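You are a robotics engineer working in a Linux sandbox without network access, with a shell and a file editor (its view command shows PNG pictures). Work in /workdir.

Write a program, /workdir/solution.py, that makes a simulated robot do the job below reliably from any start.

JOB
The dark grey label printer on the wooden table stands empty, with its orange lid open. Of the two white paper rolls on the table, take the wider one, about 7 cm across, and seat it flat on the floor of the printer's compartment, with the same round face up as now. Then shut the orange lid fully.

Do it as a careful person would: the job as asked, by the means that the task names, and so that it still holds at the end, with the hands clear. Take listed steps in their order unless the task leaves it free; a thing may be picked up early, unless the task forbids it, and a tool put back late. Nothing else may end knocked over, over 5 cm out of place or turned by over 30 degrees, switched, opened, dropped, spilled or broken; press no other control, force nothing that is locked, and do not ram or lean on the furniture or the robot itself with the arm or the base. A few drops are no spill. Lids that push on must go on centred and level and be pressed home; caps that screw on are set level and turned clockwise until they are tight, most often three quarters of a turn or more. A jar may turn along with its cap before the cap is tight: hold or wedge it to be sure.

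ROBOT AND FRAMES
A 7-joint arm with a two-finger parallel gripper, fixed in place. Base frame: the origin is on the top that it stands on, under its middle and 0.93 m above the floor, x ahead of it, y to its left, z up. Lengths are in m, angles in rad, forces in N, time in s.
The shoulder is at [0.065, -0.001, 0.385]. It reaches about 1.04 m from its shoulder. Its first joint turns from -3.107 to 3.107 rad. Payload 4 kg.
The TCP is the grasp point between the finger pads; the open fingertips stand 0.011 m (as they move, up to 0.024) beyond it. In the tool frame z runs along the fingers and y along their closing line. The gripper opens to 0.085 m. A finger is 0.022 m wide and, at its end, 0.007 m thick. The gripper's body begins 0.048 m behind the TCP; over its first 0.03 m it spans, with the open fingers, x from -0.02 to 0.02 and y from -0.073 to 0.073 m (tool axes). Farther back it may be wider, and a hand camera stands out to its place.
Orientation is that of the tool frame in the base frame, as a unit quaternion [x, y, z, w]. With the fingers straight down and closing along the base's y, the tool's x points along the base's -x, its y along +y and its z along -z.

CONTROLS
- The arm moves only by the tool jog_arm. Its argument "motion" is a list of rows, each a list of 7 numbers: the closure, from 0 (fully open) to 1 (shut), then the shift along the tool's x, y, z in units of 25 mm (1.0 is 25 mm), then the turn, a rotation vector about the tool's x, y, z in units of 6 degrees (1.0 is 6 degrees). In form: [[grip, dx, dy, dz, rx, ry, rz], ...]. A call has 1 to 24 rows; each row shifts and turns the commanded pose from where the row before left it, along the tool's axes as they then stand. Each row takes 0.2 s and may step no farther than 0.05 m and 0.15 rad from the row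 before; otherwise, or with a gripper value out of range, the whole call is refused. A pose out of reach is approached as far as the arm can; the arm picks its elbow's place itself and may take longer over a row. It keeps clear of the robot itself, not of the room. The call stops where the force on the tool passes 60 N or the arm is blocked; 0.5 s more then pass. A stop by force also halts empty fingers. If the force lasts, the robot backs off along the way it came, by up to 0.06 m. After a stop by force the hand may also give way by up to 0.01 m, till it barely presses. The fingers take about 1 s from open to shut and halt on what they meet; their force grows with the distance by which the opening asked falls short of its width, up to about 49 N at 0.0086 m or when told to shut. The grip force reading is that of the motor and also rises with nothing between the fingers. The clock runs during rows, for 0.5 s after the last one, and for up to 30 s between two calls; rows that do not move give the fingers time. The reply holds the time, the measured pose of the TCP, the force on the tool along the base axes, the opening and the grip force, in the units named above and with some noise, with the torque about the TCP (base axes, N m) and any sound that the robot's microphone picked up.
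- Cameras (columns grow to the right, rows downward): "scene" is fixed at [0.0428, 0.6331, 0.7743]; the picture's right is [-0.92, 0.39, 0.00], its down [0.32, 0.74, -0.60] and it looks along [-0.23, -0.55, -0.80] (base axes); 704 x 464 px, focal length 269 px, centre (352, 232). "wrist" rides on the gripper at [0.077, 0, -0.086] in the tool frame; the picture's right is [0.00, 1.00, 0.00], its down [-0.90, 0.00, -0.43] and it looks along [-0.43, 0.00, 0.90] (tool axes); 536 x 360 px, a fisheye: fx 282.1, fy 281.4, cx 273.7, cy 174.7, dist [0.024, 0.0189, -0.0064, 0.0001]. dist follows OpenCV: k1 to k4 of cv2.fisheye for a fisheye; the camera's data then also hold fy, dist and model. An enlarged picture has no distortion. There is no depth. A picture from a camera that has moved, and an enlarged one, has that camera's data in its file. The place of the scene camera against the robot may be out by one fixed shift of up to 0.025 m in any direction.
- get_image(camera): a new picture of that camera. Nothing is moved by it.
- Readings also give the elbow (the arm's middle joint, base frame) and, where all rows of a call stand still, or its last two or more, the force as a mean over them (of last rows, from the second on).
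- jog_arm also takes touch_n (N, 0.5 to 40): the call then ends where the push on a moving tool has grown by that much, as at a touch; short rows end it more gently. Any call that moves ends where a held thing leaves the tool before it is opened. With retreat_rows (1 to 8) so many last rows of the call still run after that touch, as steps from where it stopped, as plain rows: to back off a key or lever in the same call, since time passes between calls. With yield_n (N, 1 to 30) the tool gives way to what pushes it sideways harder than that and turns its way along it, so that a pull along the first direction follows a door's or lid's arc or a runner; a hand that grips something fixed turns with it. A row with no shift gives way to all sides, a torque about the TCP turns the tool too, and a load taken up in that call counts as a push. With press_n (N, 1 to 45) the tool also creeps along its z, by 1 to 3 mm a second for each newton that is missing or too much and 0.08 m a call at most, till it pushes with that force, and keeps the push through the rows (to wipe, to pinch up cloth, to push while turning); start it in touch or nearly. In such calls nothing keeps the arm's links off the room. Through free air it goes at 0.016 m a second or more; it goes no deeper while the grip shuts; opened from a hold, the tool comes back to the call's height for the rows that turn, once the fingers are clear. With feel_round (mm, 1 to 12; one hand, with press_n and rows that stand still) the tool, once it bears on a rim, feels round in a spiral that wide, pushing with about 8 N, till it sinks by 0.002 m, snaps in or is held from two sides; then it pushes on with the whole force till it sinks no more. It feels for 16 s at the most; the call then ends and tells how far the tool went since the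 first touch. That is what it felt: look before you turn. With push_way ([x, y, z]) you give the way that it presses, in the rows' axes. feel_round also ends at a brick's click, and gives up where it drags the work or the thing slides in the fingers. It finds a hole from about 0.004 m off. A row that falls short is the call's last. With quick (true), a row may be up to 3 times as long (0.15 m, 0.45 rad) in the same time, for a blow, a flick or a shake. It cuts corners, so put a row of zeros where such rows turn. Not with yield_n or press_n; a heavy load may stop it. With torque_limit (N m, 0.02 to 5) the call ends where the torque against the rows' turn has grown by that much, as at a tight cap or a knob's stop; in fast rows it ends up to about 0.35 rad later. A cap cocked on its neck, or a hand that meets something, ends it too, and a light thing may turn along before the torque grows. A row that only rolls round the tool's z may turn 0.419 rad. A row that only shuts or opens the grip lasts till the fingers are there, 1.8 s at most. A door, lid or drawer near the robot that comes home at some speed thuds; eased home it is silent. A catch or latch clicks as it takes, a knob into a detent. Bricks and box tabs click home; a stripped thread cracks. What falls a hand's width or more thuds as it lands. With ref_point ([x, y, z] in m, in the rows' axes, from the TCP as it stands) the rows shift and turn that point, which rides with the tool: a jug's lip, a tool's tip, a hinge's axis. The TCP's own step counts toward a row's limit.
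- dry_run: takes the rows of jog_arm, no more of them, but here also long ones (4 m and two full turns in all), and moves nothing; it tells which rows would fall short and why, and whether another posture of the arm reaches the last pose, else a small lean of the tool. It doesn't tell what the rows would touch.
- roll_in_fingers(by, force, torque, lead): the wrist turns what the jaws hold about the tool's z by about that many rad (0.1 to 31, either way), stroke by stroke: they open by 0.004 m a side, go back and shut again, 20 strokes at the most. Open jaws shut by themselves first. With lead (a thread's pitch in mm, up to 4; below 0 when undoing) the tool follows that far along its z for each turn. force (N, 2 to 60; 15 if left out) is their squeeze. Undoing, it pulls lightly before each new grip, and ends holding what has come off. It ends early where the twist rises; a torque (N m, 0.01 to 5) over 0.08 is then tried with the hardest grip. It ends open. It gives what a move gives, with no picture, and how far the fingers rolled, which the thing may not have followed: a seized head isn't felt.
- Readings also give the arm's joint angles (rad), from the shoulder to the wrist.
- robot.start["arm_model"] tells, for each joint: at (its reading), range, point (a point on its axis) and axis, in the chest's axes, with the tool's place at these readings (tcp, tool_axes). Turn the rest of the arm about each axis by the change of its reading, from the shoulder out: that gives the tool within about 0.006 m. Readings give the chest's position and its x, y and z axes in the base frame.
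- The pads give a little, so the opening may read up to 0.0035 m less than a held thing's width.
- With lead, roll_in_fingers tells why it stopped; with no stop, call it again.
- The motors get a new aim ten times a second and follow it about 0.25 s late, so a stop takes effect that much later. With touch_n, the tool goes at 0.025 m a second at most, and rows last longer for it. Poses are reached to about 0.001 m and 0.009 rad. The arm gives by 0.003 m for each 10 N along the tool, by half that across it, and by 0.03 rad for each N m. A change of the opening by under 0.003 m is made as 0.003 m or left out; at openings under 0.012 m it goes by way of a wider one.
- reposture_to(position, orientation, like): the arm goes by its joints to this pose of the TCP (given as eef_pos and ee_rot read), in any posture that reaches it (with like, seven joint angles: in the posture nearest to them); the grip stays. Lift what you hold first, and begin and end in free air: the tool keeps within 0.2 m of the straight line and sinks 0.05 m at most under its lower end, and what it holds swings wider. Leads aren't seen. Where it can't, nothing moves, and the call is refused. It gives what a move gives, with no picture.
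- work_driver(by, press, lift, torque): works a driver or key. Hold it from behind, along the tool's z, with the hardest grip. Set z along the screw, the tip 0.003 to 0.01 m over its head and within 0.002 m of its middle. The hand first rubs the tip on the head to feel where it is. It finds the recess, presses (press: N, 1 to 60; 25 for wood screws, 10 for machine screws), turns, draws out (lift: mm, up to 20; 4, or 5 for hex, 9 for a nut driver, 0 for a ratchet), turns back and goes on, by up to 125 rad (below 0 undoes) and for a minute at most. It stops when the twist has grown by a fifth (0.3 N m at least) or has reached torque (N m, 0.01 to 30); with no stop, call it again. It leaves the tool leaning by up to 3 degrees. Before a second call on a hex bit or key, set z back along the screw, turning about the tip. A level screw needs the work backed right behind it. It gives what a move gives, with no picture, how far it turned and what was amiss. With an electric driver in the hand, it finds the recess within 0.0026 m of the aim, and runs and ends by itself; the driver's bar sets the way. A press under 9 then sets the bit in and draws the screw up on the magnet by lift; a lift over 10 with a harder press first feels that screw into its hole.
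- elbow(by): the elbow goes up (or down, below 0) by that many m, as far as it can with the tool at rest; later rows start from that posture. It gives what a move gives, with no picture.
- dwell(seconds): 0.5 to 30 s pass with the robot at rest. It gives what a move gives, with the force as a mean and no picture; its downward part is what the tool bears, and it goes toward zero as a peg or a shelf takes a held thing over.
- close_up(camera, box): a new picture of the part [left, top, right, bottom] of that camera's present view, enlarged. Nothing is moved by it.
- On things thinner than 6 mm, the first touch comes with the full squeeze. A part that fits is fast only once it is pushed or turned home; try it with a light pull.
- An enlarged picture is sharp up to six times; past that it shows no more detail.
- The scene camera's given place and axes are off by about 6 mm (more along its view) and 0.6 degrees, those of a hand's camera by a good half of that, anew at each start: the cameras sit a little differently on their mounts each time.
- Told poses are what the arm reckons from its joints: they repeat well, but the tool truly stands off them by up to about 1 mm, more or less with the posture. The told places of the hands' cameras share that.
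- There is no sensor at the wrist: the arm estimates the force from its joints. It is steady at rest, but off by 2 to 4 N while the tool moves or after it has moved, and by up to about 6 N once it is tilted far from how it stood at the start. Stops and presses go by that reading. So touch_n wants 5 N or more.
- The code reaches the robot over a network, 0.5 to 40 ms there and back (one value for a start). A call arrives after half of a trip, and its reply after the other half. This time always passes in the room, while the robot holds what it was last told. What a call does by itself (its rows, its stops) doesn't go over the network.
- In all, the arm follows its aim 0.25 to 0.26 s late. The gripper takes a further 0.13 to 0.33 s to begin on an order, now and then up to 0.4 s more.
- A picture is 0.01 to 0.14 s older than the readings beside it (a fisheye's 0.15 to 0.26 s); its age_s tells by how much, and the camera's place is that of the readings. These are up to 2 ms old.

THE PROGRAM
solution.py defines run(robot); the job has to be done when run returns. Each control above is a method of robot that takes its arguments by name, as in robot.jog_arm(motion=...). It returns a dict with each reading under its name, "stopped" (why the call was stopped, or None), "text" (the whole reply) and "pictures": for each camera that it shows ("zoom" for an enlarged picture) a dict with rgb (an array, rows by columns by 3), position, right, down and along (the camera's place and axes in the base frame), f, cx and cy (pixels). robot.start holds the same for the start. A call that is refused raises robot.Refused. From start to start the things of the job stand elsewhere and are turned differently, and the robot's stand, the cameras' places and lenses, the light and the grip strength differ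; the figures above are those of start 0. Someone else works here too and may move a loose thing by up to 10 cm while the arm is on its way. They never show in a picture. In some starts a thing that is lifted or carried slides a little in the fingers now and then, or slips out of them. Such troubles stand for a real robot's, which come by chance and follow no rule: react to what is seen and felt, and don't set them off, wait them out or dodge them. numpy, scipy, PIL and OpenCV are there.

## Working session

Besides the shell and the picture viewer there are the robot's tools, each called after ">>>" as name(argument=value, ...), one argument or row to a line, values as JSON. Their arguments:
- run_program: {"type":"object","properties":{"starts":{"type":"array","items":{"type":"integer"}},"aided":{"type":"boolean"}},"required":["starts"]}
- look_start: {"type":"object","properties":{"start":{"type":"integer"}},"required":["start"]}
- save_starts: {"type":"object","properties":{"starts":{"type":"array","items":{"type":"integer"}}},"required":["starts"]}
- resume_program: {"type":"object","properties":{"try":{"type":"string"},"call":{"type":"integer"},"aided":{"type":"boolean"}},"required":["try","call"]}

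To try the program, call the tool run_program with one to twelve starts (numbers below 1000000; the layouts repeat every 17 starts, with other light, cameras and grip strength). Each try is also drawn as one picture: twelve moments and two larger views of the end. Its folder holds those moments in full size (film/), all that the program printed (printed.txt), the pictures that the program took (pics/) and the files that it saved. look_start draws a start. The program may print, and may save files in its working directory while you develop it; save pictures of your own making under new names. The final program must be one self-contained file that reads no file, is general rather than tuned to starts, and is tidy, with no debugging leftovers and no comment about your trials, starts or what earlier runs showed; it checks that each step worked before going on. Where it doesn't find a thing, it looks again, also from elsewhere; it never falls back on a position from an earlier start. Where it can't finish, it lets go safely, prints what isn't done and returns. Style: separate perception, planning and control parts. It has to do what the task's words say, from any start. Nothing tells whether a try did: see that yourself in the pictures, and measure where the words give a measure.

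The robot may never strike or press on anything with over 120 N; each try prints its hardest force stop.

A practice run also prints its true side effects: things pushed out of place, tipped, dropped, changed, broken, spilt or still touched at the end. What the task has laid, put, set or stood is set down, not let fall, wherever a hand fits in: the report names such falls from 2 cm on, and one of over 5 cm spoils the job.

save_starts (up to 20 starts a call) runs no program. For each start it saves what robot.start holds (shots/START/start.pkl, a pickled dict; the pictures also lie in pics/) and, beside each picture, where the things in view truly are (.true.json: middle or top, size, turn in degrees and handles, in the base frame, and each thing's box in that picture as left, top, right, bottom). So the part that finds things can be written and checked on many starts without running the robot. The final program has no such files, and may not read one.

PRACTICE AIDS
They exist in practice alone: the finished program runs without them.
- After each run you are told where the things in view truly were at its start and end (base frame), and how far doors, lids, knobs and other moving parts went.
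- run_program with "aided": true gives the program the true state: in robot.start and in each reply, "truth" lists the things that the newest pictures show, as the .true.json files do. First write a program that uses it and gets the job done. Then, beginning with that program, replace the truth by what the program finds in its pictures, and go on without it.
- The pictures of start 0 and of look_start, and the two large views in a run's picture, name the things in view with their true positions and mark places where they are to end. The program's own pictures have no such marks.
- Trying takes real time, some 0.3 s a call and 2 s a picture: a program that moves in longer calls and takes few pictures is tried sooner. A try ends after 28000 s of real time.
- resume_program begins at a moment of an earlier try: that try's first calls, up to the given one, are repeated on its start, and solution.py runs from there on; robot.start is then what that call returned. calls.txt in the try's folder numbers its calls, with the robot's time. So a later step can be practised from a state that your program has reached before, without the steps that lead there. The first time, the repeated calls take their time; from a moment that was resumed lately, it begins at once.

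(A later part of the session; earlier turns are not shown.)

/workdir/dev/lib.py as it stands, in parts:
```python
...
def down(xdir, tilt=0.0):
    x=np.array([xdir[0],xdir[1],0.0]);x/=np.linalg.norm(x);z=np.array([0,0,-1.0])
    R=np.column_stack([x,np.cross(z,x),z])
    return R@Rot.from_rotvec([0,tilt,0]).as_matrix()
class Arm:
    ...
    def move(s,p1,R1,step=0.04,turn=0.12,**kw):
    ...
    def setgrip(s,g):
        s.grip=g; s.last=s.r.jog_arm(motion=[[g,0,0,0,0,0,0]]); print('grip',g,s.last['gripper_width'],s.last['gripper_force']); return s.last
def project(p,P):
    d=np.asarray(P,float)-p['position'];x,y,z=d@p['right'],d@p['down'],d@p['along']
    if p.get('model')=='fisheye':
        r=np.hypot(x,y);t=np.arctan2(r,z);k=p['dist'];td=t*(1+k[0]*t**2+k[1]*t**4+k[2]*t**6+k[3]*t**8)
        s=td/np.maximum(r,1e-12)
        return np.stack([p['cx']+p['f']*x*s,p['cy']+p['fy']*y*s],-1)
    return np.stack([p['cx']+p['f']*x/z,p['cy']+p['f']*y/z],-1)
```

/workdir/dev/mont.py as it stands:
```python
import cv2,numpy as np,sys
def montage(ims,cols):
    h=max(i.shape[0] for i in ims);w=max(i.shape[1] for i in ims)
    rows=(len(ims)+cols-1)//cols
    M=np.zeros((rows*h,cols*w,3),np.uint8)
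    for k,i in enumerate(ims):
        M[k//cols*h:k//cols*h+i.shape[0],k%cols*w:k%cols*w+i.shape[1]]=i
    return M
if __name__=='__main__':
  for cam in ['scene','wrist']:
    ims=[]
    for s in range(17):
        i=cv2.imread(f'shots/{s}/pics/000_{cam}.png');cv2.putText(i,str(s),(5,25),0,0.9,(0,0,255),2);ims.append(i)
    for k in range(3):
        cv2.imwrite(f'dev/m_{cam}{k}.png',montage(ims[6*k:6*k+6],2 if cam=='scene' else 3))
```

```bash
cd /workdir; grep -v -E '^(chest|elbow|joint|wrist_t|ee_rot)' runs/003_start3/printed.txt | cut -c1-190 | sed "s/, ('rinter', None, \[0.255, 0.24, 0.058\], 0)//" | head -100; ls runs/003_start3/pics | grep png | tr '\n' ' '
```

```text
[[-0.68898368  0.70710678  0.15906442]
 [ 0.68898368  0.70710678 -0.15906442]
 [-0.22495105  0.         -0.97437006]]
move [0.418 0.415 0.2  ] err [-0.0008  0.0005  0.0012] [-0.0027 -0.0043 -0.002 ] F [0.6, -0.3, -0.9] None []
move [0.418 0.415 0.12 ] err [ 0.0001  0.0005 -0.0008] [ 0.0032  0.0042 -0.0008] F [0.8, 1.2, -1.1] None []
  truth [('l roll', None, [0.434, 0.396, 0.026], 0), ('er lid', 79.8, [0.332, 0.163, 0.182], None)]
move [0.434 0.396 0.08 ] err [ 0.0008 -0.001  -0.0008] [ 0.0032  0.0042 -0.0008] F [-1.2, -1.6, 0.3] None []
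move [0.434 0.396 0.041] err [-0.0003  0.0009  0.    ] [-0.0061 -0.0027  0.0002] F [-1.0, 0.5, -0.7] None []
  truth [('l roll', None, [0.454, 0.372, 0.026], 0), ('er lid', 79.8, [0.332, 0.163, 0.182], None)]
grip 0.25 0.0644 0.0
  truth [('l roll', None, [0.455, 0.372, 0.026], 0), ('er lid', 79.8, [0.332, 0.163, 0.182], None)]
move [0.434 0.396 0.2  ] err [-0.0001 -0.0006  0.0001] [-0.0056 -0.0009 -0.0017] F [-1.2, 0.1, -0.5] None []
  truth [('l roll', None, [0.457, 0.372, 0.026], 0), ('er lid', 79.8, [0.332, 0.163, 0.182], None)]
clock: 10.3
eef_pos: [0.4339, 0.3954, 0.2001]
ft_force: [-1.2, 0.1, -0.5]
gripper_width: 0.0644
gripper_force: 0.2
move [0.29  0.205 0.2  ] err [-0.0012  0.0008  0.0006] [ 0.0027 -0.0038  0.0056] F [0.0, -1.4, 0.2] None []
  truth [('l roll', None, [0.457, 0.372, 0.026], 0), ('er lid', 79.8, [0.332, 0.163, 0.182], None)]
move [0.29  0.205 0.11 ] err [-0.0006 -0.0002 -0.0007] [0.0057 0.0035 0.0052] F [-0.5, -0.9, 0.0] None []
  truth [('l roll', None, [0.457, 0.372, 0.026], 0), ('er lid', 79.8, [0.332, 0.163, 0.182], None)]
move [0.29  0.205 0.085] err [ 0.0008 -0.0003  0.0078] [-0.0013  0.0039 -0.0003] F [-0.7, -0.1, 1.0] stopped in row 5: the force on the tool changed by as much as was asked; the commanded po
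clock: 17.5
eef_pos: [0.2908, 0.2047, 0.0928]
ft_force: [-0.7, -0.1, 1.0]
gripper_width: 0.0644
gripper_force: 0.0
stopped in row 5: the force on the tool changed by as much as was asked; the commanded pose now lies on the row's line, as far along as the tool got
grip 0.04 0.0809 0.0
  truth [('l roll', None, [0.457, 0.372, 0.026], 0), ('er lid', 79.8, [0.332, 0.163, 0.182], None)]
move [0.29  0.205 0.2  ] err [-0.0001  0.0005  0.    ] [-0.0019 -0.0024 -0.0021] F [-1.4, 0.5, 0.4] None []
  truth [('l roll', None, [0.457, 0.372, 0.026], 0), ('er lid', 79.8, [0.332, 0.163, 0.182], None)]
move [0.29  0.205 0.3  ] err [-0.0007  0.0007 -0.0007] [ 0.004  -0.006   0.0031] F [-1.6, 1.3, -1.4] None []
  truth [('l roll', None, [0.457, 0.372, 0.026], 0), ('er lid', 79.8, [0.332, 0.163, 0.182], None)]
grip 0.15 0.0725 0.1
move [0.3493 0.1457 0.3   ] err [ 0.0003 -0.0001 -0.0001] [-0.0059  0.0068 -0.0014] F [0.2, -1.3, -0.3] None []
  truth [('l roll', None, [0.457, 0.372, 0.026], 0), ('er lid', 79.8, [0.332, 0.163, 0.182], None)]
move [0.3493 0.1457 0.2397] err [ 0.0002 -0.0003 -0.0001] [ 0.0052  0.0022 -0.0014] F [-2.3, -1.5, 0.1] None []
  truth [('l roll', None, [0.457, 0.372, 0.026], 0), ('er lid', 79.8, [0.332, 0.163, 0.182], None)]
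move [0.3375 0.1575 0.2368] err [-0.0001  0.0007  0.0001] [ 0.0006 -0.0089 -0.0014] F [0.1, -1.1, 0.7] None []
80 chest axes: [[1.0, 0.0, 0.0], [0.0, 1.0, 0.0], [0.0, 0.0, 1.0]] 0.0725
  truth [('l roll', None, [0.457, 0.372, 0.026], 0), ('er lid', 78.9, [0.332, 0.164, 0.182], None)]
move [0.331  0.164  0.2355] err [ 0.0003 -0.0005  0.    ] [0.0045 0.0003 0.0005] F [-1.0, -0.5, 1.0] None []
75 chest axes: [[1.0, 0.0, 0.0], [0.0, 1.0, 0.0], [0.0, 0.0, 1.0]] 0.0725
  truth [('l roll', None, [0.457, 0.372, 0.026], 0), ('er lid', 74.2, [0.328, 0.167, 0.181], None)]
move [0.3247 0.1703 0.2334] err [-0.     -0.0002  0.0003] [-0.0055  0.0023 -0.0014] F [-1.3, -0.4, 0.7] None []
70 chest axes: [[1.0, 0.0, 0.0], [0.0, 1.0, 0.0], [0.0, 0.0, 1.0]] 0.0725
  truth [('l roll', None, [0.457, 0.372, 0.026], 0), ('er lid', 68.8, [0.324, 0.171, 0.18], None)]
move [0.3126 0.1824 0.2269] err [-0.0007 -0.0002 -0.0003] [ 0.0026  0.0011 -0.0014] F [0.3, 0.1, 0.3] None []
60 chest axes: [[1.0, 0.0, 0.0], [0.0, 1.0, 0.0], [0.0, 0.0, 1.0]] 0.0725
  truth [('l roll', None, [0.457, 0.372, 0.026], 0), ('er lid', 58.5, [0.316, 0.179, 0.175], None)]
move [0.3014 0.1936 0.2176] err [ 0.0009  0.001  -0.0007] [-0.0045 -0.0003  0.0005] F [-1.0, 0.0, 1.1] None []
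50 chest axes: [[1.0, 0.0, 0.0], [0.0, 1.0, 0.0], [0.0, 0.0, 1.0]] 0.0725
  truth [('l roll', None, [0.457, 0.372, 0.026], 0), ('er lid', 48.4, [0.309, 0.186, 0.169], None)]
move [0.2915 0.2035 0.2056] err [-0.0009 -0.0007  0.0006] [-0.0045 -0.0003  0.0005] F [-1.8, -0.3, -0.4] None []
40 chest axes: [[1.0, 0.0, 0.0], [0.0, 1.0, 0.0], [0.0, 0.0, 1.0]] 0.0725
  truth [('l roll', None, [0.457, 0.372, 0.026], 0), ('er lid', 38.6, [0.304, 0.191, 0.162], None)]
move [0.2833 0.2117 0.1914] err [ 0.0004  0.0006 -0.0003] [ 0.0055 -0.0023  0.0005] F [-1.7, 0.7, 1.5] None []
30 chest axes: [[1.0, 0.0, 0.0], [0.0, 1.0, 0.0], [0.0, 0.0, 1.0]] 0.0725
  truth [('l roll', None, [0.457, 0.372, 0.026], 0), ('er lid', 28.4, [0.299, 0.196, 0.152], None)]
move [0.2769 0.2181 0.1754] err [-0.     -0.0013  0.0004] [-0.0018  0.0008  0.0005] F [-1.1, 0.8, 1.1] None []
20 chest axes: [[1.0, 0.0, 0.0], [0.0, 1.0, 0.0], [0.0, 0.0, 1.0]] 0.0725
  truth [('l roll', None, [0.457, 0.372, 0.026], 0), ('er lid', 18.7, [0.295, 0.2, 0.143], None)]
move [0.2726 0.2224 0.1581] err [ 0.0002  0.0007 -0.0004] [-0.0018  0.0008  0.0005] F [-0.4, 0.5, 1.5] None []
10 chest axes: [[1.0, 0.0, 0.0], [0.0, 1.0, 0.0], [0.0, 0.0, 1.0]] 0.0725
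  truth [('l roll', None, [0.457, 0.372, 0.026], 0), ('er lid', 8.3, [0.293, 0.202, 0.132], None)]
move [0.2715 0.2235 0.1509] err [-0.      0.0004  0.0004] [ 0.0055 -0.0023  0.0005] F [-0.7, 0.7, 0.6] None []
6 chest axes: [[1.0, 0.0, 0.0], [0.0, 1.0, 0.0], [0.0, 0.0, 1.0]] 0.0725
  truth [('l roll', None, [0.457, 0.372, 0.026], 0), ('er lid', 4.5, [0.292, 0.203, 0.127], None)]
move [0.2709 0.2241 0.1455] err [-0.     -0.0005  0.0012] [-0.0045 -0.0003 -0.0014] F [1.1, 0.1, 4.1] None []
3 chest axes: [[1.0, 0.0, 0.0], [0.0, 1.0, 0.0], [0.0, 0.0, 1.0]] 0.0725
  truth [('l roll', None, [0.457, 0.372, 0.026], 0), ('er lid', 2.4, [0.292, 0.203, 0.125], None)]
move [0.2706 0.2244 0.1418] err [ 0.0008 -0.0003  0.0035] [ 0.0034  0.0029 -0.0014] F [1.5, -1.9, 12.1] None []
1 chest axes: [[1.0, 0.0, 0.0001], [0.0, 1.0, 0.0001], [-0.0001, -0.0001, 1.0]] 0.0731
  truth [('l roll', None, [0.457, 0.372, 0.026], 0), ('er lid', 1.8, [0.292, 0.203, 0.124], None)]
move [0.2705 0.2245 0.14  ] err [ 0.0007 -0.0002  0.0024] [ 0.0018 -0.0008 -0.0014] F [-0.2, -1.7, 18.0] None []
0 heard: click 0.072
  truth [('l roll', None, [0.457, 0.372, 0.026], 0), ('er lid', -0.0, [0.292, 0.203, 0.122], None)]
move [0.2704 0.2246 0.1382] err [0.0004 0.     0.0059] [-0.0008 -0.0018 -0.0014] F [-1.3, -6.7, 39.7] None []
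-1 chest axes: [[1.0, 0.0, 0.0004], [0.0, 1.0, 0.0003], [-0.0004, -0.0003, 1.0]] 0.0672
  truth [('l roll', None, [0.457, 0.372, 0.026], 0), ('er lid', -0.0, [0.292, 0.203, 0.122], None)]
move [0.2704 0.2246 0.1363] err [0.0005 0.0002 0.0044] [-0.0026 -0.0011  0.0005] F [-1.2, -6.8, 47.3] None []
-2 chest axes: [[1.0, 0.0, 0.0004], [0.0, 1.0, 0.0004], [-0.0004, -0.0004, 1.0]] 0.0748
  truth [('l roll', None, [0.457, 0.372, 0.026], 0), ('er lid', -0.0, [0.292, 0.203, 0.122], None)]
clock: 46.0
eef_pos: [0.2709, 0.2248, 0.1407]
ft_force: [-1.2, -6.8, 47.3]
gripper_width: 0.0748
gripper_force: 25.1
move [0.29  0.205 0.2  ] err [-0.0114  0.0094 -0.044 ] [-0.0014  0.0071  0.0031] F [-1.7, 0.4, 0.9] stopped in row 4: the held thing left the tool; the commanded pose is now the measured one
  truth [('l roll', None, [0.457, 0.372, 0.026], 0), ('er lid', -0.0, [0.292, 0.203, 0.122], None)]
move [0.3183 0.1767 0.25  ] err [-0.0001 -0.0013  0.0003] [-0.0008 -0.0018  0.005 ] F [-0.5, 0.0, 0.3] None []
  truth [('l roll', None, [0.457, 0.372, 0.026], 0), ('er lid', -0.0, [0.292, 0.203, 0.122], None)]
000_scene.png 000_wrist.png 003_wrist.png 007_wrist.png 009_wrist.png 011_wrist.png 014_wrist.png 016_wrist.png 017_zoom.png 019_zoom.png 022_wrist.png 024_wrist.png 026_wrist.png 030_wrist.png 032_wrist.png 033_zoom.png 035_wrist.png 038_wrist.png 040_wrist.png 042_wrist.png 043_zoom.png 045_wrist.png 048_wrist.png 050_wrist.png 052_wrist.png 053_zoom.png 055_wrist.png 058_wrist.png 060_wrist.png 062_wrist.png 064_wrist.png 065_zoom.png 067_wrist.png 070_wrist.png 072_wrist.png 074_wrist.png 075_zoom.png 
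```

View /workdir/runs/003_start3/film.png

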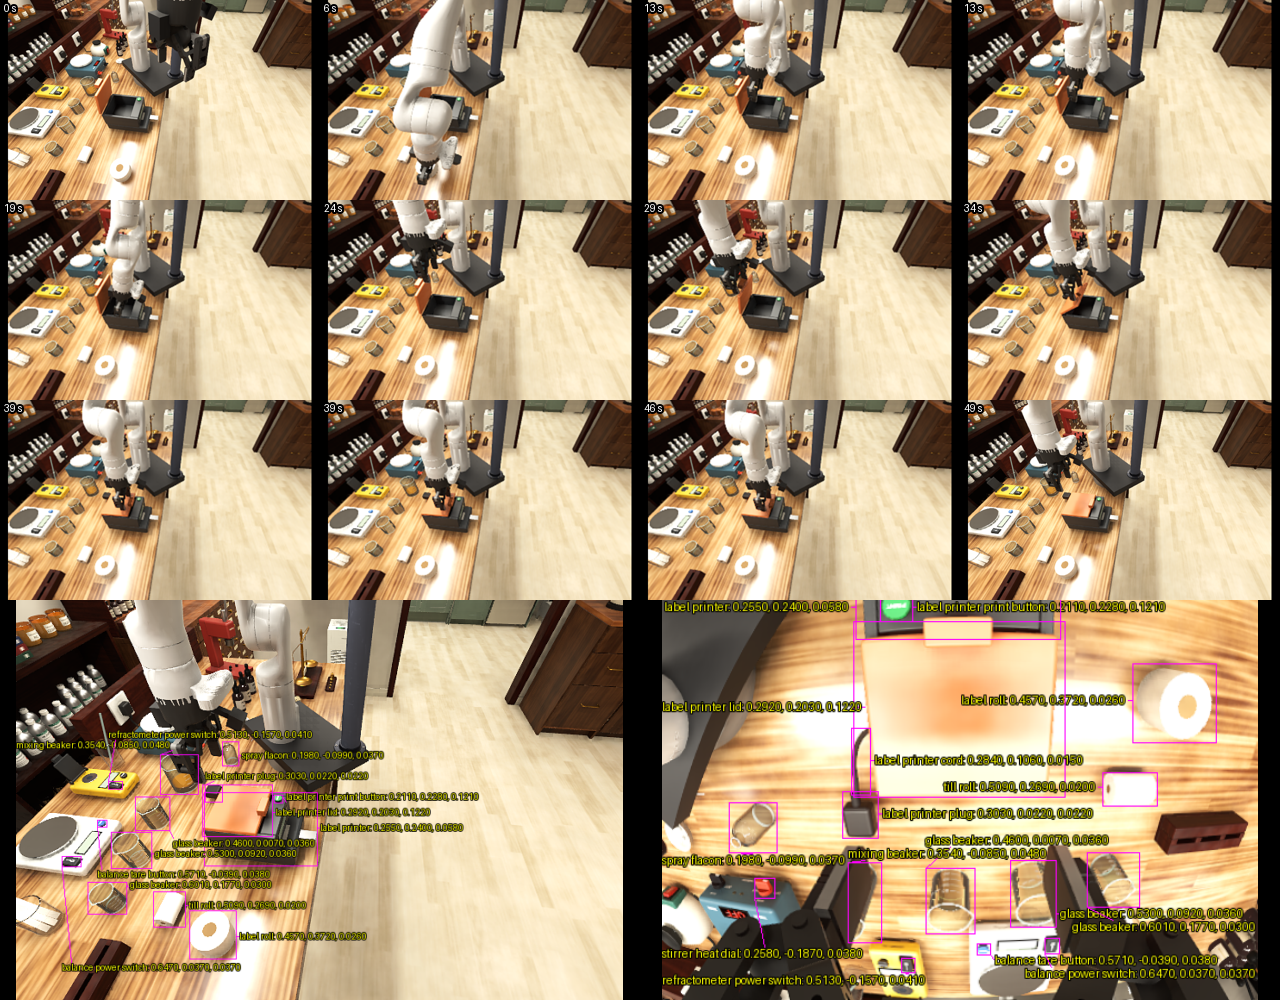

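```bash
cd /workdir; python3 -c "
import cv2,sys,glob
sys.path.insert(0,'dev')
from mont import montage
d='runs/003_start3/pics/'
cv2.imwrite('dev/a.png',montage([cv2.imread(d+n+'_wrist.png') for n in ['003','007','014','016','022','026','030','045','067']],3))
cv2.imwrite('dev/b.png',montage([cv2.imread(d+n+'_zoom.png') for n in ['017','019','033','053','065','075']],3))
"; ls runs/003_start3/pics | grep png | tail -5
```

```text
067_wrist.png
070_wrist.png
072_wrist.png
074_wrist.png
075_zoom.png
```

View /workdir/dev/a.png

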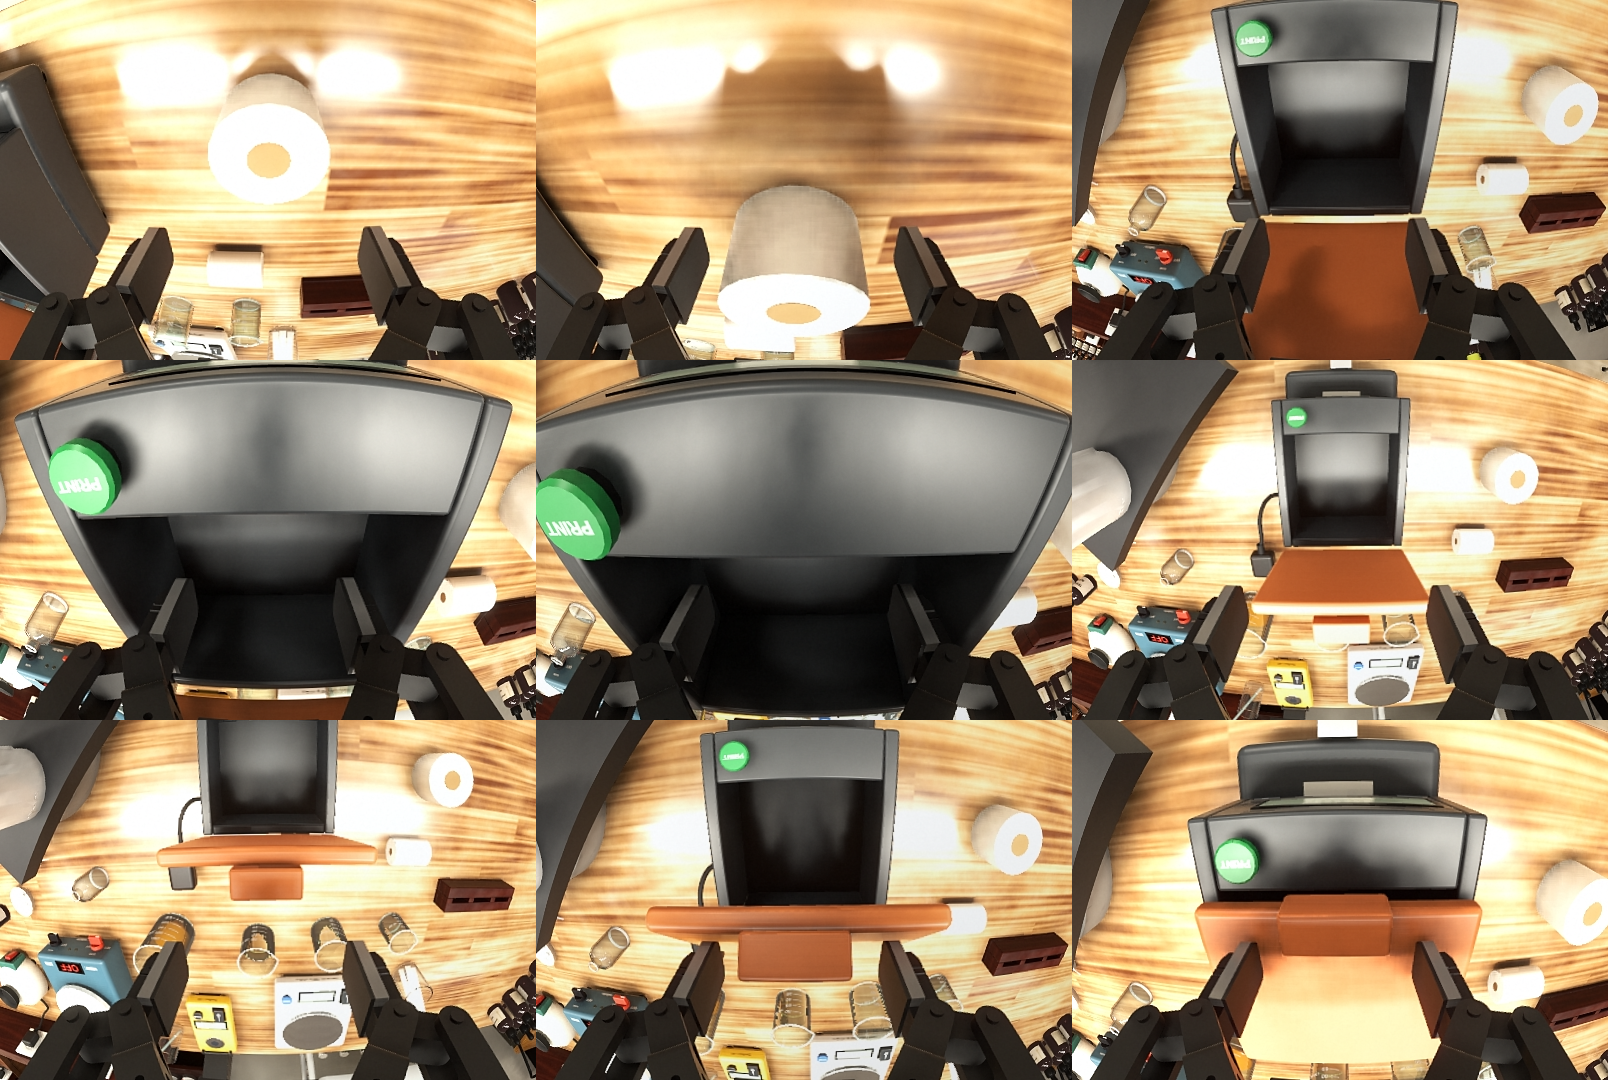

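View /workdir/dev/b.png

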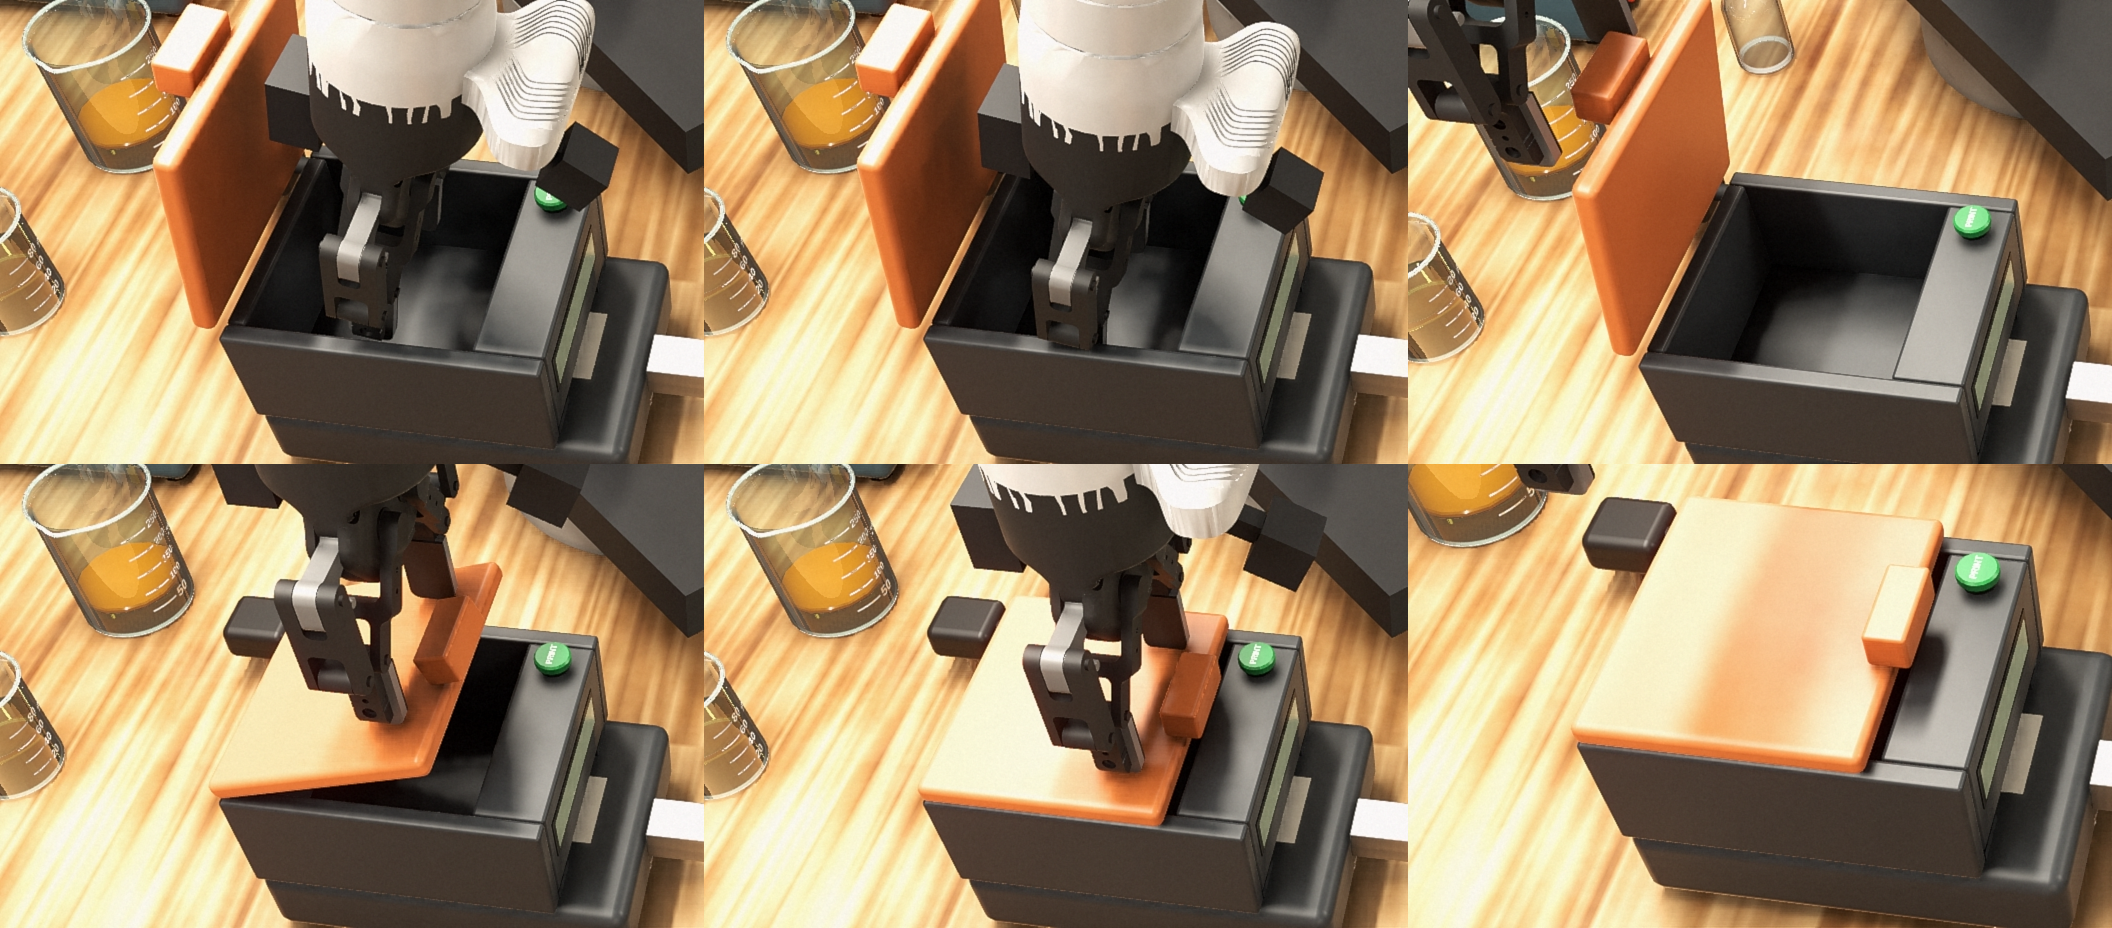

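```bash
cd /workdir; cat > dev/aided2.py <<'E'
def run(robot):
    A=Arm(robot)
    T={t['name']:t for t in robot.start['truth']}
    f=np.array([-1,1,0])/2**.5;l=np.array([1,1,0])/2**.5;z=np.array([0,0,1.])
    W=np.array(T['label printer roll well']['top'])*[1,1,0]
    def zoom(P,h):
        s=robot.start['pictures']['scene'];u=project(s,P)
        try: return robot.close_up(camera='scene',box=[int(max(0,u[0]-h*1.5)),int(max(0,u[1]-h)),int(min(704,u[0]+h*1.5)),int(min(464,u[1]+h))])
        except robot.Refused as e: print(e)
    Rg=down(f,-np.radians(12))
    A.move(W+f*.03+z*0.3,Rg)
    A.move(W+z*0.12,Rg,step=0.02)
    for g,off in [(0.0,0),(0.07,0),(0.155,0),(0.25,0),(0.155,0.004),(0.155,-0.004),(0.07,0.004),(0.07,-0.004),(0.07,0.008)]:
        A.move(W+l*off+z*0.112,Rg,step=0.01)
        A.setgrip(g)
        out=[]
        for h in np.arange(0.106,0.070,-0.002):
            p1=W+l*off+z*h
            rows=A.rows(p1,Rg)
            A.last=r=robot.jog_arm(motion=rows)
            out.append((round(h,3),r['eef_pos'][2],r['ft_force'],r['gripper_width']))
            if np.linalg.norm(r['ft_force'])>7: break
        print('CASE',g,off,out[-3:])
        if off==0 and g in(0.0,0.155): zoom(W+z*.12,35)
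        A.move(W+l*off+z*0.112,Rg,step=0.01)
    A.move(W+z*0.3,Rg)
E
cat dev/lib.py dev/aided2.py > solution.py
```

```text
(no output)
```

>>> run_program(
  starts=[1],
  aided=true,
)

```text
start 1: the program ran to its end; ended at 67 s after 83 calls; force stops 0; side effects: none; picture: runs/004_start1/film.png
truly, at the start (base frame, m): label roll middle [0.471, 0.424, 0.026], turned 82.0 degrees; label printer roll well top [0.29, 0.205, 0.05], turned -135.0 degrees; label printer lid middle [0.332, 0.163, 0.182], turned to 79.8 degrees (shut 0.0, open 100.0); till roll middle [0.509, 0.269, 0.02], turned -135.0 degrees; label printer print button middle [0.211, 0.228, 0.121], slid to -0.0 (shut 0.0, open 0.003); glass beaker middle [0.601, 0.177, 0.03], turned -135.0 degrees; glass beaker middle [0.53, 0.092, 0.036], turned -145.0 degrees; label printer middle [0.255, 0.24, 0.058], turned -135.0 degrees; blotter strip middle [0.722, 0.119, 0.071], turned -138.0 degrees; blotter stand middle [0.665, 0.325, 0.02], turned -135.0 degrees; blotter strip middle [0.736, 0.134, 0.071], turned -132.0 degrees; blotter strip middle [0.73, 0.125, 0.067], turned -135.0 degrees; glass beaker middle [0.46, 0.007, 0.036], turned -125.0 degrees
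truly, at the end (base frame, m): label roll middle [0.471, 0.424, 0.026], turned 82.0 degrees; label printer roll well top [0.29, 0.204, 0.05], turned -135.0 degrees; label printer lid middle [0.333, 0.162, 0.182], turned to 79.7 degrees (shut 0.0, open 100.0); label printer print button middle [0.211, 0.227, 0.121], slid to -0.0 (shut 0.0, open 0.003); label printer middle [0.255, 0.24, 0.058], turned -135.0 degrees; label printer cord middle [0.284, 0.105, 0.015]; label printer plug middle [0.304, 0.022, 0.022], turned -134.0 degrees; till roll middle [0.509, 0.269, 0.02], turned -135.0 degrees; glass beaker middle [0.46, 0.007, 0.036], turned -125.0 degrees; glass beaker middle [0.53, 0.092, 0.036], turned -145.0 degrees; mixing beaker middle [0.354, -0.085, 0.048], turned -135.0 degrees; glass beaker middle [0.601, 0.177, 0.03], turned -135.0 degrees; spray flacon middle [0.198, -0.099, 0.037], turned -135.0 degrees
truly, parts that move: label printer lid turns from 0 (shut) to 100 (open) degrees: 79.8 at the start, 79.7 to 79.8 on the way, 79.7 at the end; label printer print button slides from 0 (shut) to 3 (open) mm: -0 at the start, -0 to -0 on the way, -0 at the end; balance tare button slides from 0 (shut) to 3 (open) mm: -0 at the start, -0 to -0 on the way, -0 at the end; stirrer heat dial turns from 0 (shut) to 180 (open) degrees: 0 at the start, 0 to 0 on the way, 0 at the end; balance power switch turns from -10 (shut) to 10 (open) degrees: -10 at the start, -10 to -10 on the way, -10 at the end
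-0.0016 -0.0022] [-0.0018 -0.0001  0.0034] F [-1.6, -0.3, -1.7] None []
move [0.29  0.205 0.112] err [ 0.0005  0.0002 -0.0005] [ 0.     -0.0008  0.0033] F [0.3, -0.3, 0.2] None []
grip 0.25 0.0636 0.1
CASE 0.25 0 [(np.float64(0.094), 0.0939, [-0.4, 1.4, -0.1], 0.0636), (np.float64(0.092), 0.0929, [0.2, 1.1, 1.0], 0.0636), (np.float64(0.09), 0.0926, [1.2, -1.5, 8.0], 0.064)]
move [0.29  0.205 0.112] err [-0.0003  0.0003 -0.0029] [-0.0035 -0.0038  0.0018] F [-1.4, -1.9, -0.3] None []
move [0.2928 0.2078 0.112 ] err [-0.0003 -0.0001 -0.0001] [-0.0026  0.0044 -0.001 ] F [-2.6, 0.0, -0.4] None []
grip 0.155 0.0716 0.0
CASE 0.155 0.004 [(np.float64(0.096), 0.0953, [-2.2, -0.3, 0.1], 0.0716), (np.float64(0.094), 0.0945, [-2.8, -1.7, -1.8], 0.0716), (np.float64(0.092), 0.0939, [-4.0, -2.2, 6.0], 0.072)]
move [0.2928 0.2078 0.112 ] err [ 0.0008 -0.0003 -0.0014] [0.0072 0.0006 0.0044] F [0.2, -0.6, -0.3] None []
move [0.2872 0.2022 0.112 ] err [-0.0007 -0.001  -0.0008] [-0.0041  0.0007 -0.0008] F [-0.2, 1.5, 0.8] None []
grip 0.155 0.0716 0.1
CASE 0.155 -0.004 [(np.float64(0.094), 0.0945, [-1.6, -0.1, 0.4], 0.0716), (np.float64(0.092), 0.0939, [-1.8, 2.1, 3.8], 0.072), (np.float64(0.09), 0.0935, [1.4, 3.0, 10.7], 0.072)]
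move [0.2872 0.2022 0.112 ] err [-0.0006 -0.0013 -0.0054] [-0.0113  0.0038  0.0018] F [0.2, 0.3, -1.4] None []
move [0.2928 0.2078 0.112 ] err [-0.0005 -0.0002  0.0003] [-0.002  -0.0045 -0.001 ] F [1.3, -1.6, -1.2] None []
grip 0.07 0.0796 0.2
CASE 0.07 0.004 [(np.float64(0.106), 0.107, [-3.0, -3.9, 3.6], 0.08), (np.float64(0.104), 0.1043, [-4.2, -5.5, 6.0], 0.08)]
move [0.2928 0.2078 0.112 ] err [ 0.0001 -0.0006 -0.0021] [ 0.0104 -0.0054 -0.0042] F [-4.3, -2.7, -2.3] None []
move [0.2872 0.2022 0.112 ] err [0.0015 0.0028 0.0013] [-0.0106  0.0011 -0.002 ] F [0.2, -0.5, -1.0] None []
grip 0.07 0.0796 0.2
CASE 0.07 -0.004 [(np.float64(0.106), 0.1069, [3.3, 2.8, 2.7], 0.0796), (np.float64(0.104), 0.105, [3.4, 5.1, 4.7], 0.08)]
move [0.2872 0.2022 0.112 ] err [ 0.0003 -0.0001 -0.0025] [-0.0054 -0.0031  0.002 ] F [1.8, 2.0, -2.8] None []
move [0.2957 0.2107 0.112 ] err [-0.0033 -0.0038  0.0003] [ 0.0054 -0.0012 -0.0063] F [-3.1, -1.9, 0.4] None []
grip 0.07 0.0796 0.0
CASE 0.07 0.008 [(np.float64(0.106), 0.1071, [-4.5, -4.5, 3.7], 0.08)]
move [0.2957 0.2107 0.112 ] err [-0.0006 -0.0006 -0.0021] [ 0.0032  0.004  -0.0061] F [-6.0, -3.6, -0.8] None []
move [0.29  0.205 0.3  ] err [0.002  0.0022 0.0011] [-0.004   0.0051  0.0037] F [-0.2, -0.6, -1.4] None []
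```

```bash
cd /workdir; d=$(ls -d runs/*_start1 | tail -1); grep -E 'CASE|grip' $d/printed.txt | sed 's/np.float64//g'; ls $d/pics
```

```text
grip 0.0 0.0855 1.0
CASE 0.0 0 [((0.106), 0.1005, [-2.4, -0.4, 8.4], 0.0852)]
grip 0.07 0.0788 0.2
CASE 0.07 0 [((0.092), 0.0926, [-1.1, -2.2, -0.2], 0.0788), ((0.09), 0.0917, [1.0, -0.8, 6.7], 0.0788), ((0.088), 0.0917, [2.6, -0.7, 15.7], 0.0792)]
grip 0.155 0.0716 0.0
CASE 0.155 0 [((0.094), 0.0941, [-1.5, 0.4, 2.0], 0.0716), ((0.092), 0.0923, [-0.7, -0.3, 1.4], 0.0716), ((0.09), 0.0923, [-3.2, 0.6, 9.7], 0.072)]
grip 0.25 0.0636 0.1
CASE 0.25 0 [((0.094), 0.0939, [-0.4, 1.4, -0.1], 0.0636), ((0.092), 0.0929, [0.2, 1.1, 1.0], 0.0636), ((0.09), 0.0926, [1.2, -1.5, 8.0], 0.064)]
grip 0.155 0.0716 0.0
CASE 0.155 0.004 [((0.096), 0.0953, [-2.2, -0.3, 0.1], 0.0716), ((0.094), 0.0945, [-2.8, -1.7, -1.8], 0.0716), ((0.092), 0.0939, [-4.0, -2.2, 6.0], 0.072)]
grip 0.155 0.0716 0.1
CASE 0.155 -0.004 [((0.094), 0.0945, [-1.6, -0.1, 0.4], 0.0716), ((0.092), 0.0939, [-1.8, 2.1, 3.8], 0.072), ((0.09), 0.0935, [1.4, 3.0, 10.7], 0.072)]
grip 0.07 0.0796 0.2
CASE 0.07 0.004 [((0.106), 0.107, [-3.0, -3.9, 3.6], 0.08), ((0.104), 0.1043, [-4.2, -5.5, 6.0], 0.08)]
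grip 0.07 0.0796 0.2
CASE 0.07 -0.004 [((0.106), 0.1069, [3.3, 2.8, 2.7], 0.0796), ((0.104), 0.105, [3.4, 5.1, 4.7], 0.08)]
grip 0.07 0.0796 0.0
CASE 0.07 0.008 [((0.106), 0.1071, [-4.5, -4.5, 3.7], 0.08)]
000_scene.json
000_scene.png
000_wrist.json
000_wrist.png
007_zoom.json
007_zoom.png
037_zoom.json
037_zoom.png
```

```bash
cd /workdir; cat > dev/aided3.py <<'E'
import numpy as np, cv2, pickle
from scipy.spatial.transform import Rotation
UP=np.array([0,0,1.])
def attitude(heading, lean=0.0):
    x=np.array([np.cos(heading),np.sin(heading),0.0])
    return np.column_stack([x,np.cross(-UP,x),-UP])@Rotation.from_rotvec([0,-lean,0]).as_matrix()
class Arm:
    def __init__(s,robot):
        s.robot=robot; s.state=robot.start; s.closure=0.0; s.aim=s.pose
    @property
    def pose(s): return np.array(s.state['eef_pos'],float),Rotation.from_quat(s.state['ee_rot']).as_matrix()
    def follow(s,poses,step=0.03,turn=0.1,rest=0,**opt):
        rows=[];p0,R0=s.aim
        for p1,R1 in poses:
            rv=Rotation.from_matrix(R0.T@R1).as_rotvec()
            n=int(max(1,np.ceil(np.linalg.norm(p1-p0)/step),np.ceil(np.linalg.norm(rv)/turn)))
            for k in range(n):
                R=R0@Rotation.from_rotvec(rv*k/n).as_matrix()
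                rows.append([s.closure,*(R.T@(p1-p0)/n/0.025),*(rv/n/np.radians(6))])
            p0,R0=p1,R1
        rows+=[[s.closure,0,0,0,0,0,0]]*rest
        rows=np.array(rows).tolist()
        for k in range(0,len(rows),24):
            s.state=s.robot.jog_arm(motion=rows[k:k+24],**opt)
            if s.state['stopped']: break
        p,R=s.pose
        st=s.state
        print('t',st['clock'],'to',np.round(p0,4),'err',np.round((p-p0)*1000,1),np.round(Rotation.from_matrix(R0.T@R).as_rotvec(),3),'F',st['ft_force'],'w',st['gripper_width'],st['gripper_force'],st['joint angles'],st['stopped'],st.get('heard'))
        s.aim=s.pose if s.state['stopped'] else (p0,R0)
        return not s.state['stopped']
    def move(s,p,R=None,**k): return s.follow([(np.array(p,float),s.aim[1] if R is None else R)],**k)
    def open_to(s,w):
        s.closure=float(np.clip(1-w/0.085,0,1)); s.state=s.robot.jog_arm(motion=[[s.closure,0,0,0,0,0,0]]); print('grip',w,s.state['gripper_width'],s.state['gripper_force'],s.state['ft_force'])
def run(robot):
    A=Arm(robot); log=[]; T={}
    def look(tag):
        r=robot.get_image(camera='wrist')
        for t in r['truth']: T[t['name']]=t
        log.append((tag,r['pictures']['wrist'],dict(T),A.pose,A.state['gripper_width'])); pickle.dump(log,open('log.pkl','wb'))
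        q=T['label roll']; print('   ',tag,'roll',q['centre'],q['tilt'],'rel',np.round((np.array(q['centre'])-A.pose[0])*1000),'lid',T['label printer lid']['now'])
    for t in robot.start['truth']: T[t['name']]=t
    log.append(('start',robot.start['pictures']['wrist'],dict(T),A.pose,0.085))
    h=np.radians(135);X=np.array([np.cos(h),np.sin(h),0]);Y=np.cross(UP,X)
    def frame(x,y,z):
        return np.array(T['label printer lid']['pivot'])*[1,1,0]+X*(x+0.067)+Y*y+UP*z
    p=A.pose[0];az=np.arctan2(p[1],p[0]);az=np.radians(40)*np.round(az/np.radians(40))
    A.move([.38*np.cos(az),.38*np.sin(az),.45],attitude(az+np.pi),rest=1,step=0.04,turn=0.14); look('survey')
    for d in (50,-50,0):
        A.move(frame(0.02,0,0.29),attitude(h+np.radians(d)),rest=2,step=0.04,turn=0.14); look('cal%d'%d)
    lean=np.radians(12)
    roll=lambda: np.array(T['label roll']['centre'])*[1,1,0]
    def gh():
        y=abs((roll()-frame(0,0,0))@Y)
        return h+(0 if y>0.17 else np.radians(-70))
    A.move(roll()+UP*0.29,attitude(gh(),lean)); 
    A.move(roll()+UP*0.17,rest=2); look('roll_high')
    for k in range(4):
        r0=roll(); A.move(r0+UP*0.09,attitude(gh(),lean),rest=2,step=0.02); look('roll_low')
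        if np.linalg.norm(roll()-r0)<0.002: break
    A.move(roll()+UP*0.048,step=0.008,rest=1,touch_n=7); look('roll_at')
    A.open_to(0.062); look('gripped')
    A.move(A.aim[0]*[1,1,0]+UP*0.2,step=0.02,rest=1); look('lifted')
    Rp=attitude(h,lean)
    A.follow([(frame(0.015,-0.18,0.2),Rp),(frame(0.015,0,0.2),Rp),(frame(0,0,0.2),Rp)],step=0.025,rest=2); look('over')
    if A.state['gripper_width']<0.066: return
    A.move(frame(0,0,0.125),step=0.005,touch_n=7); look('inside')
    A.move(frame(0,0,0.094),step=0.002,touch_n=6)
    A.open_to(0.078); look('released')
    A.move(frame(0,0,0.2),step=0.01,rest=2); look('seated')
    Rd=attitude(h)
    A.move(frame(0.01,0,0.29),Rd,rest=2); look('seated_high')
    A.open_to(0.072)
    def tip(a,along=0.105,n=0.008):
        a=np.radians(a)
        return frame(-0.067+np.cos(a)*along-np.sin(a)*n-0.011,0,0.118+np.sin(a)*along+np.cos(a)*n+0.014)
    p=tip(80,n=0.025)
    A.follow([(p*[1,1,0]+UP*0.29,Rd),(p,Rd)],step=0.02)
    A.follow([(tip(a),Rd) for a in np.arange(80,5,-4.)],step=0.02)
    A.move(frame(0.05,0,0.2),step=0.02); A.open_to(0.0); look('ajar')
    A.move(frame(0.05,0,0.15),step=0.003,touch_n=6)
    for k in range(20):
        A.move(A.aim[0]-UP*0.0015)
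        if 'click' in A.state['text'] or A.state['ft_force'][2]>45: break
    print(A.state['text']); print(A.state.keys())
    A.move(A.aim[0]-UP*0.0015)
    A.move(frame(0.05,0,0.2),step=0.02); A.open_to(0.085)
    A.move(frame(0.01,0,0.29),rest=2); look('shut')
E
cp dev/aided3.py solution.py
```

```text
(no output)
```

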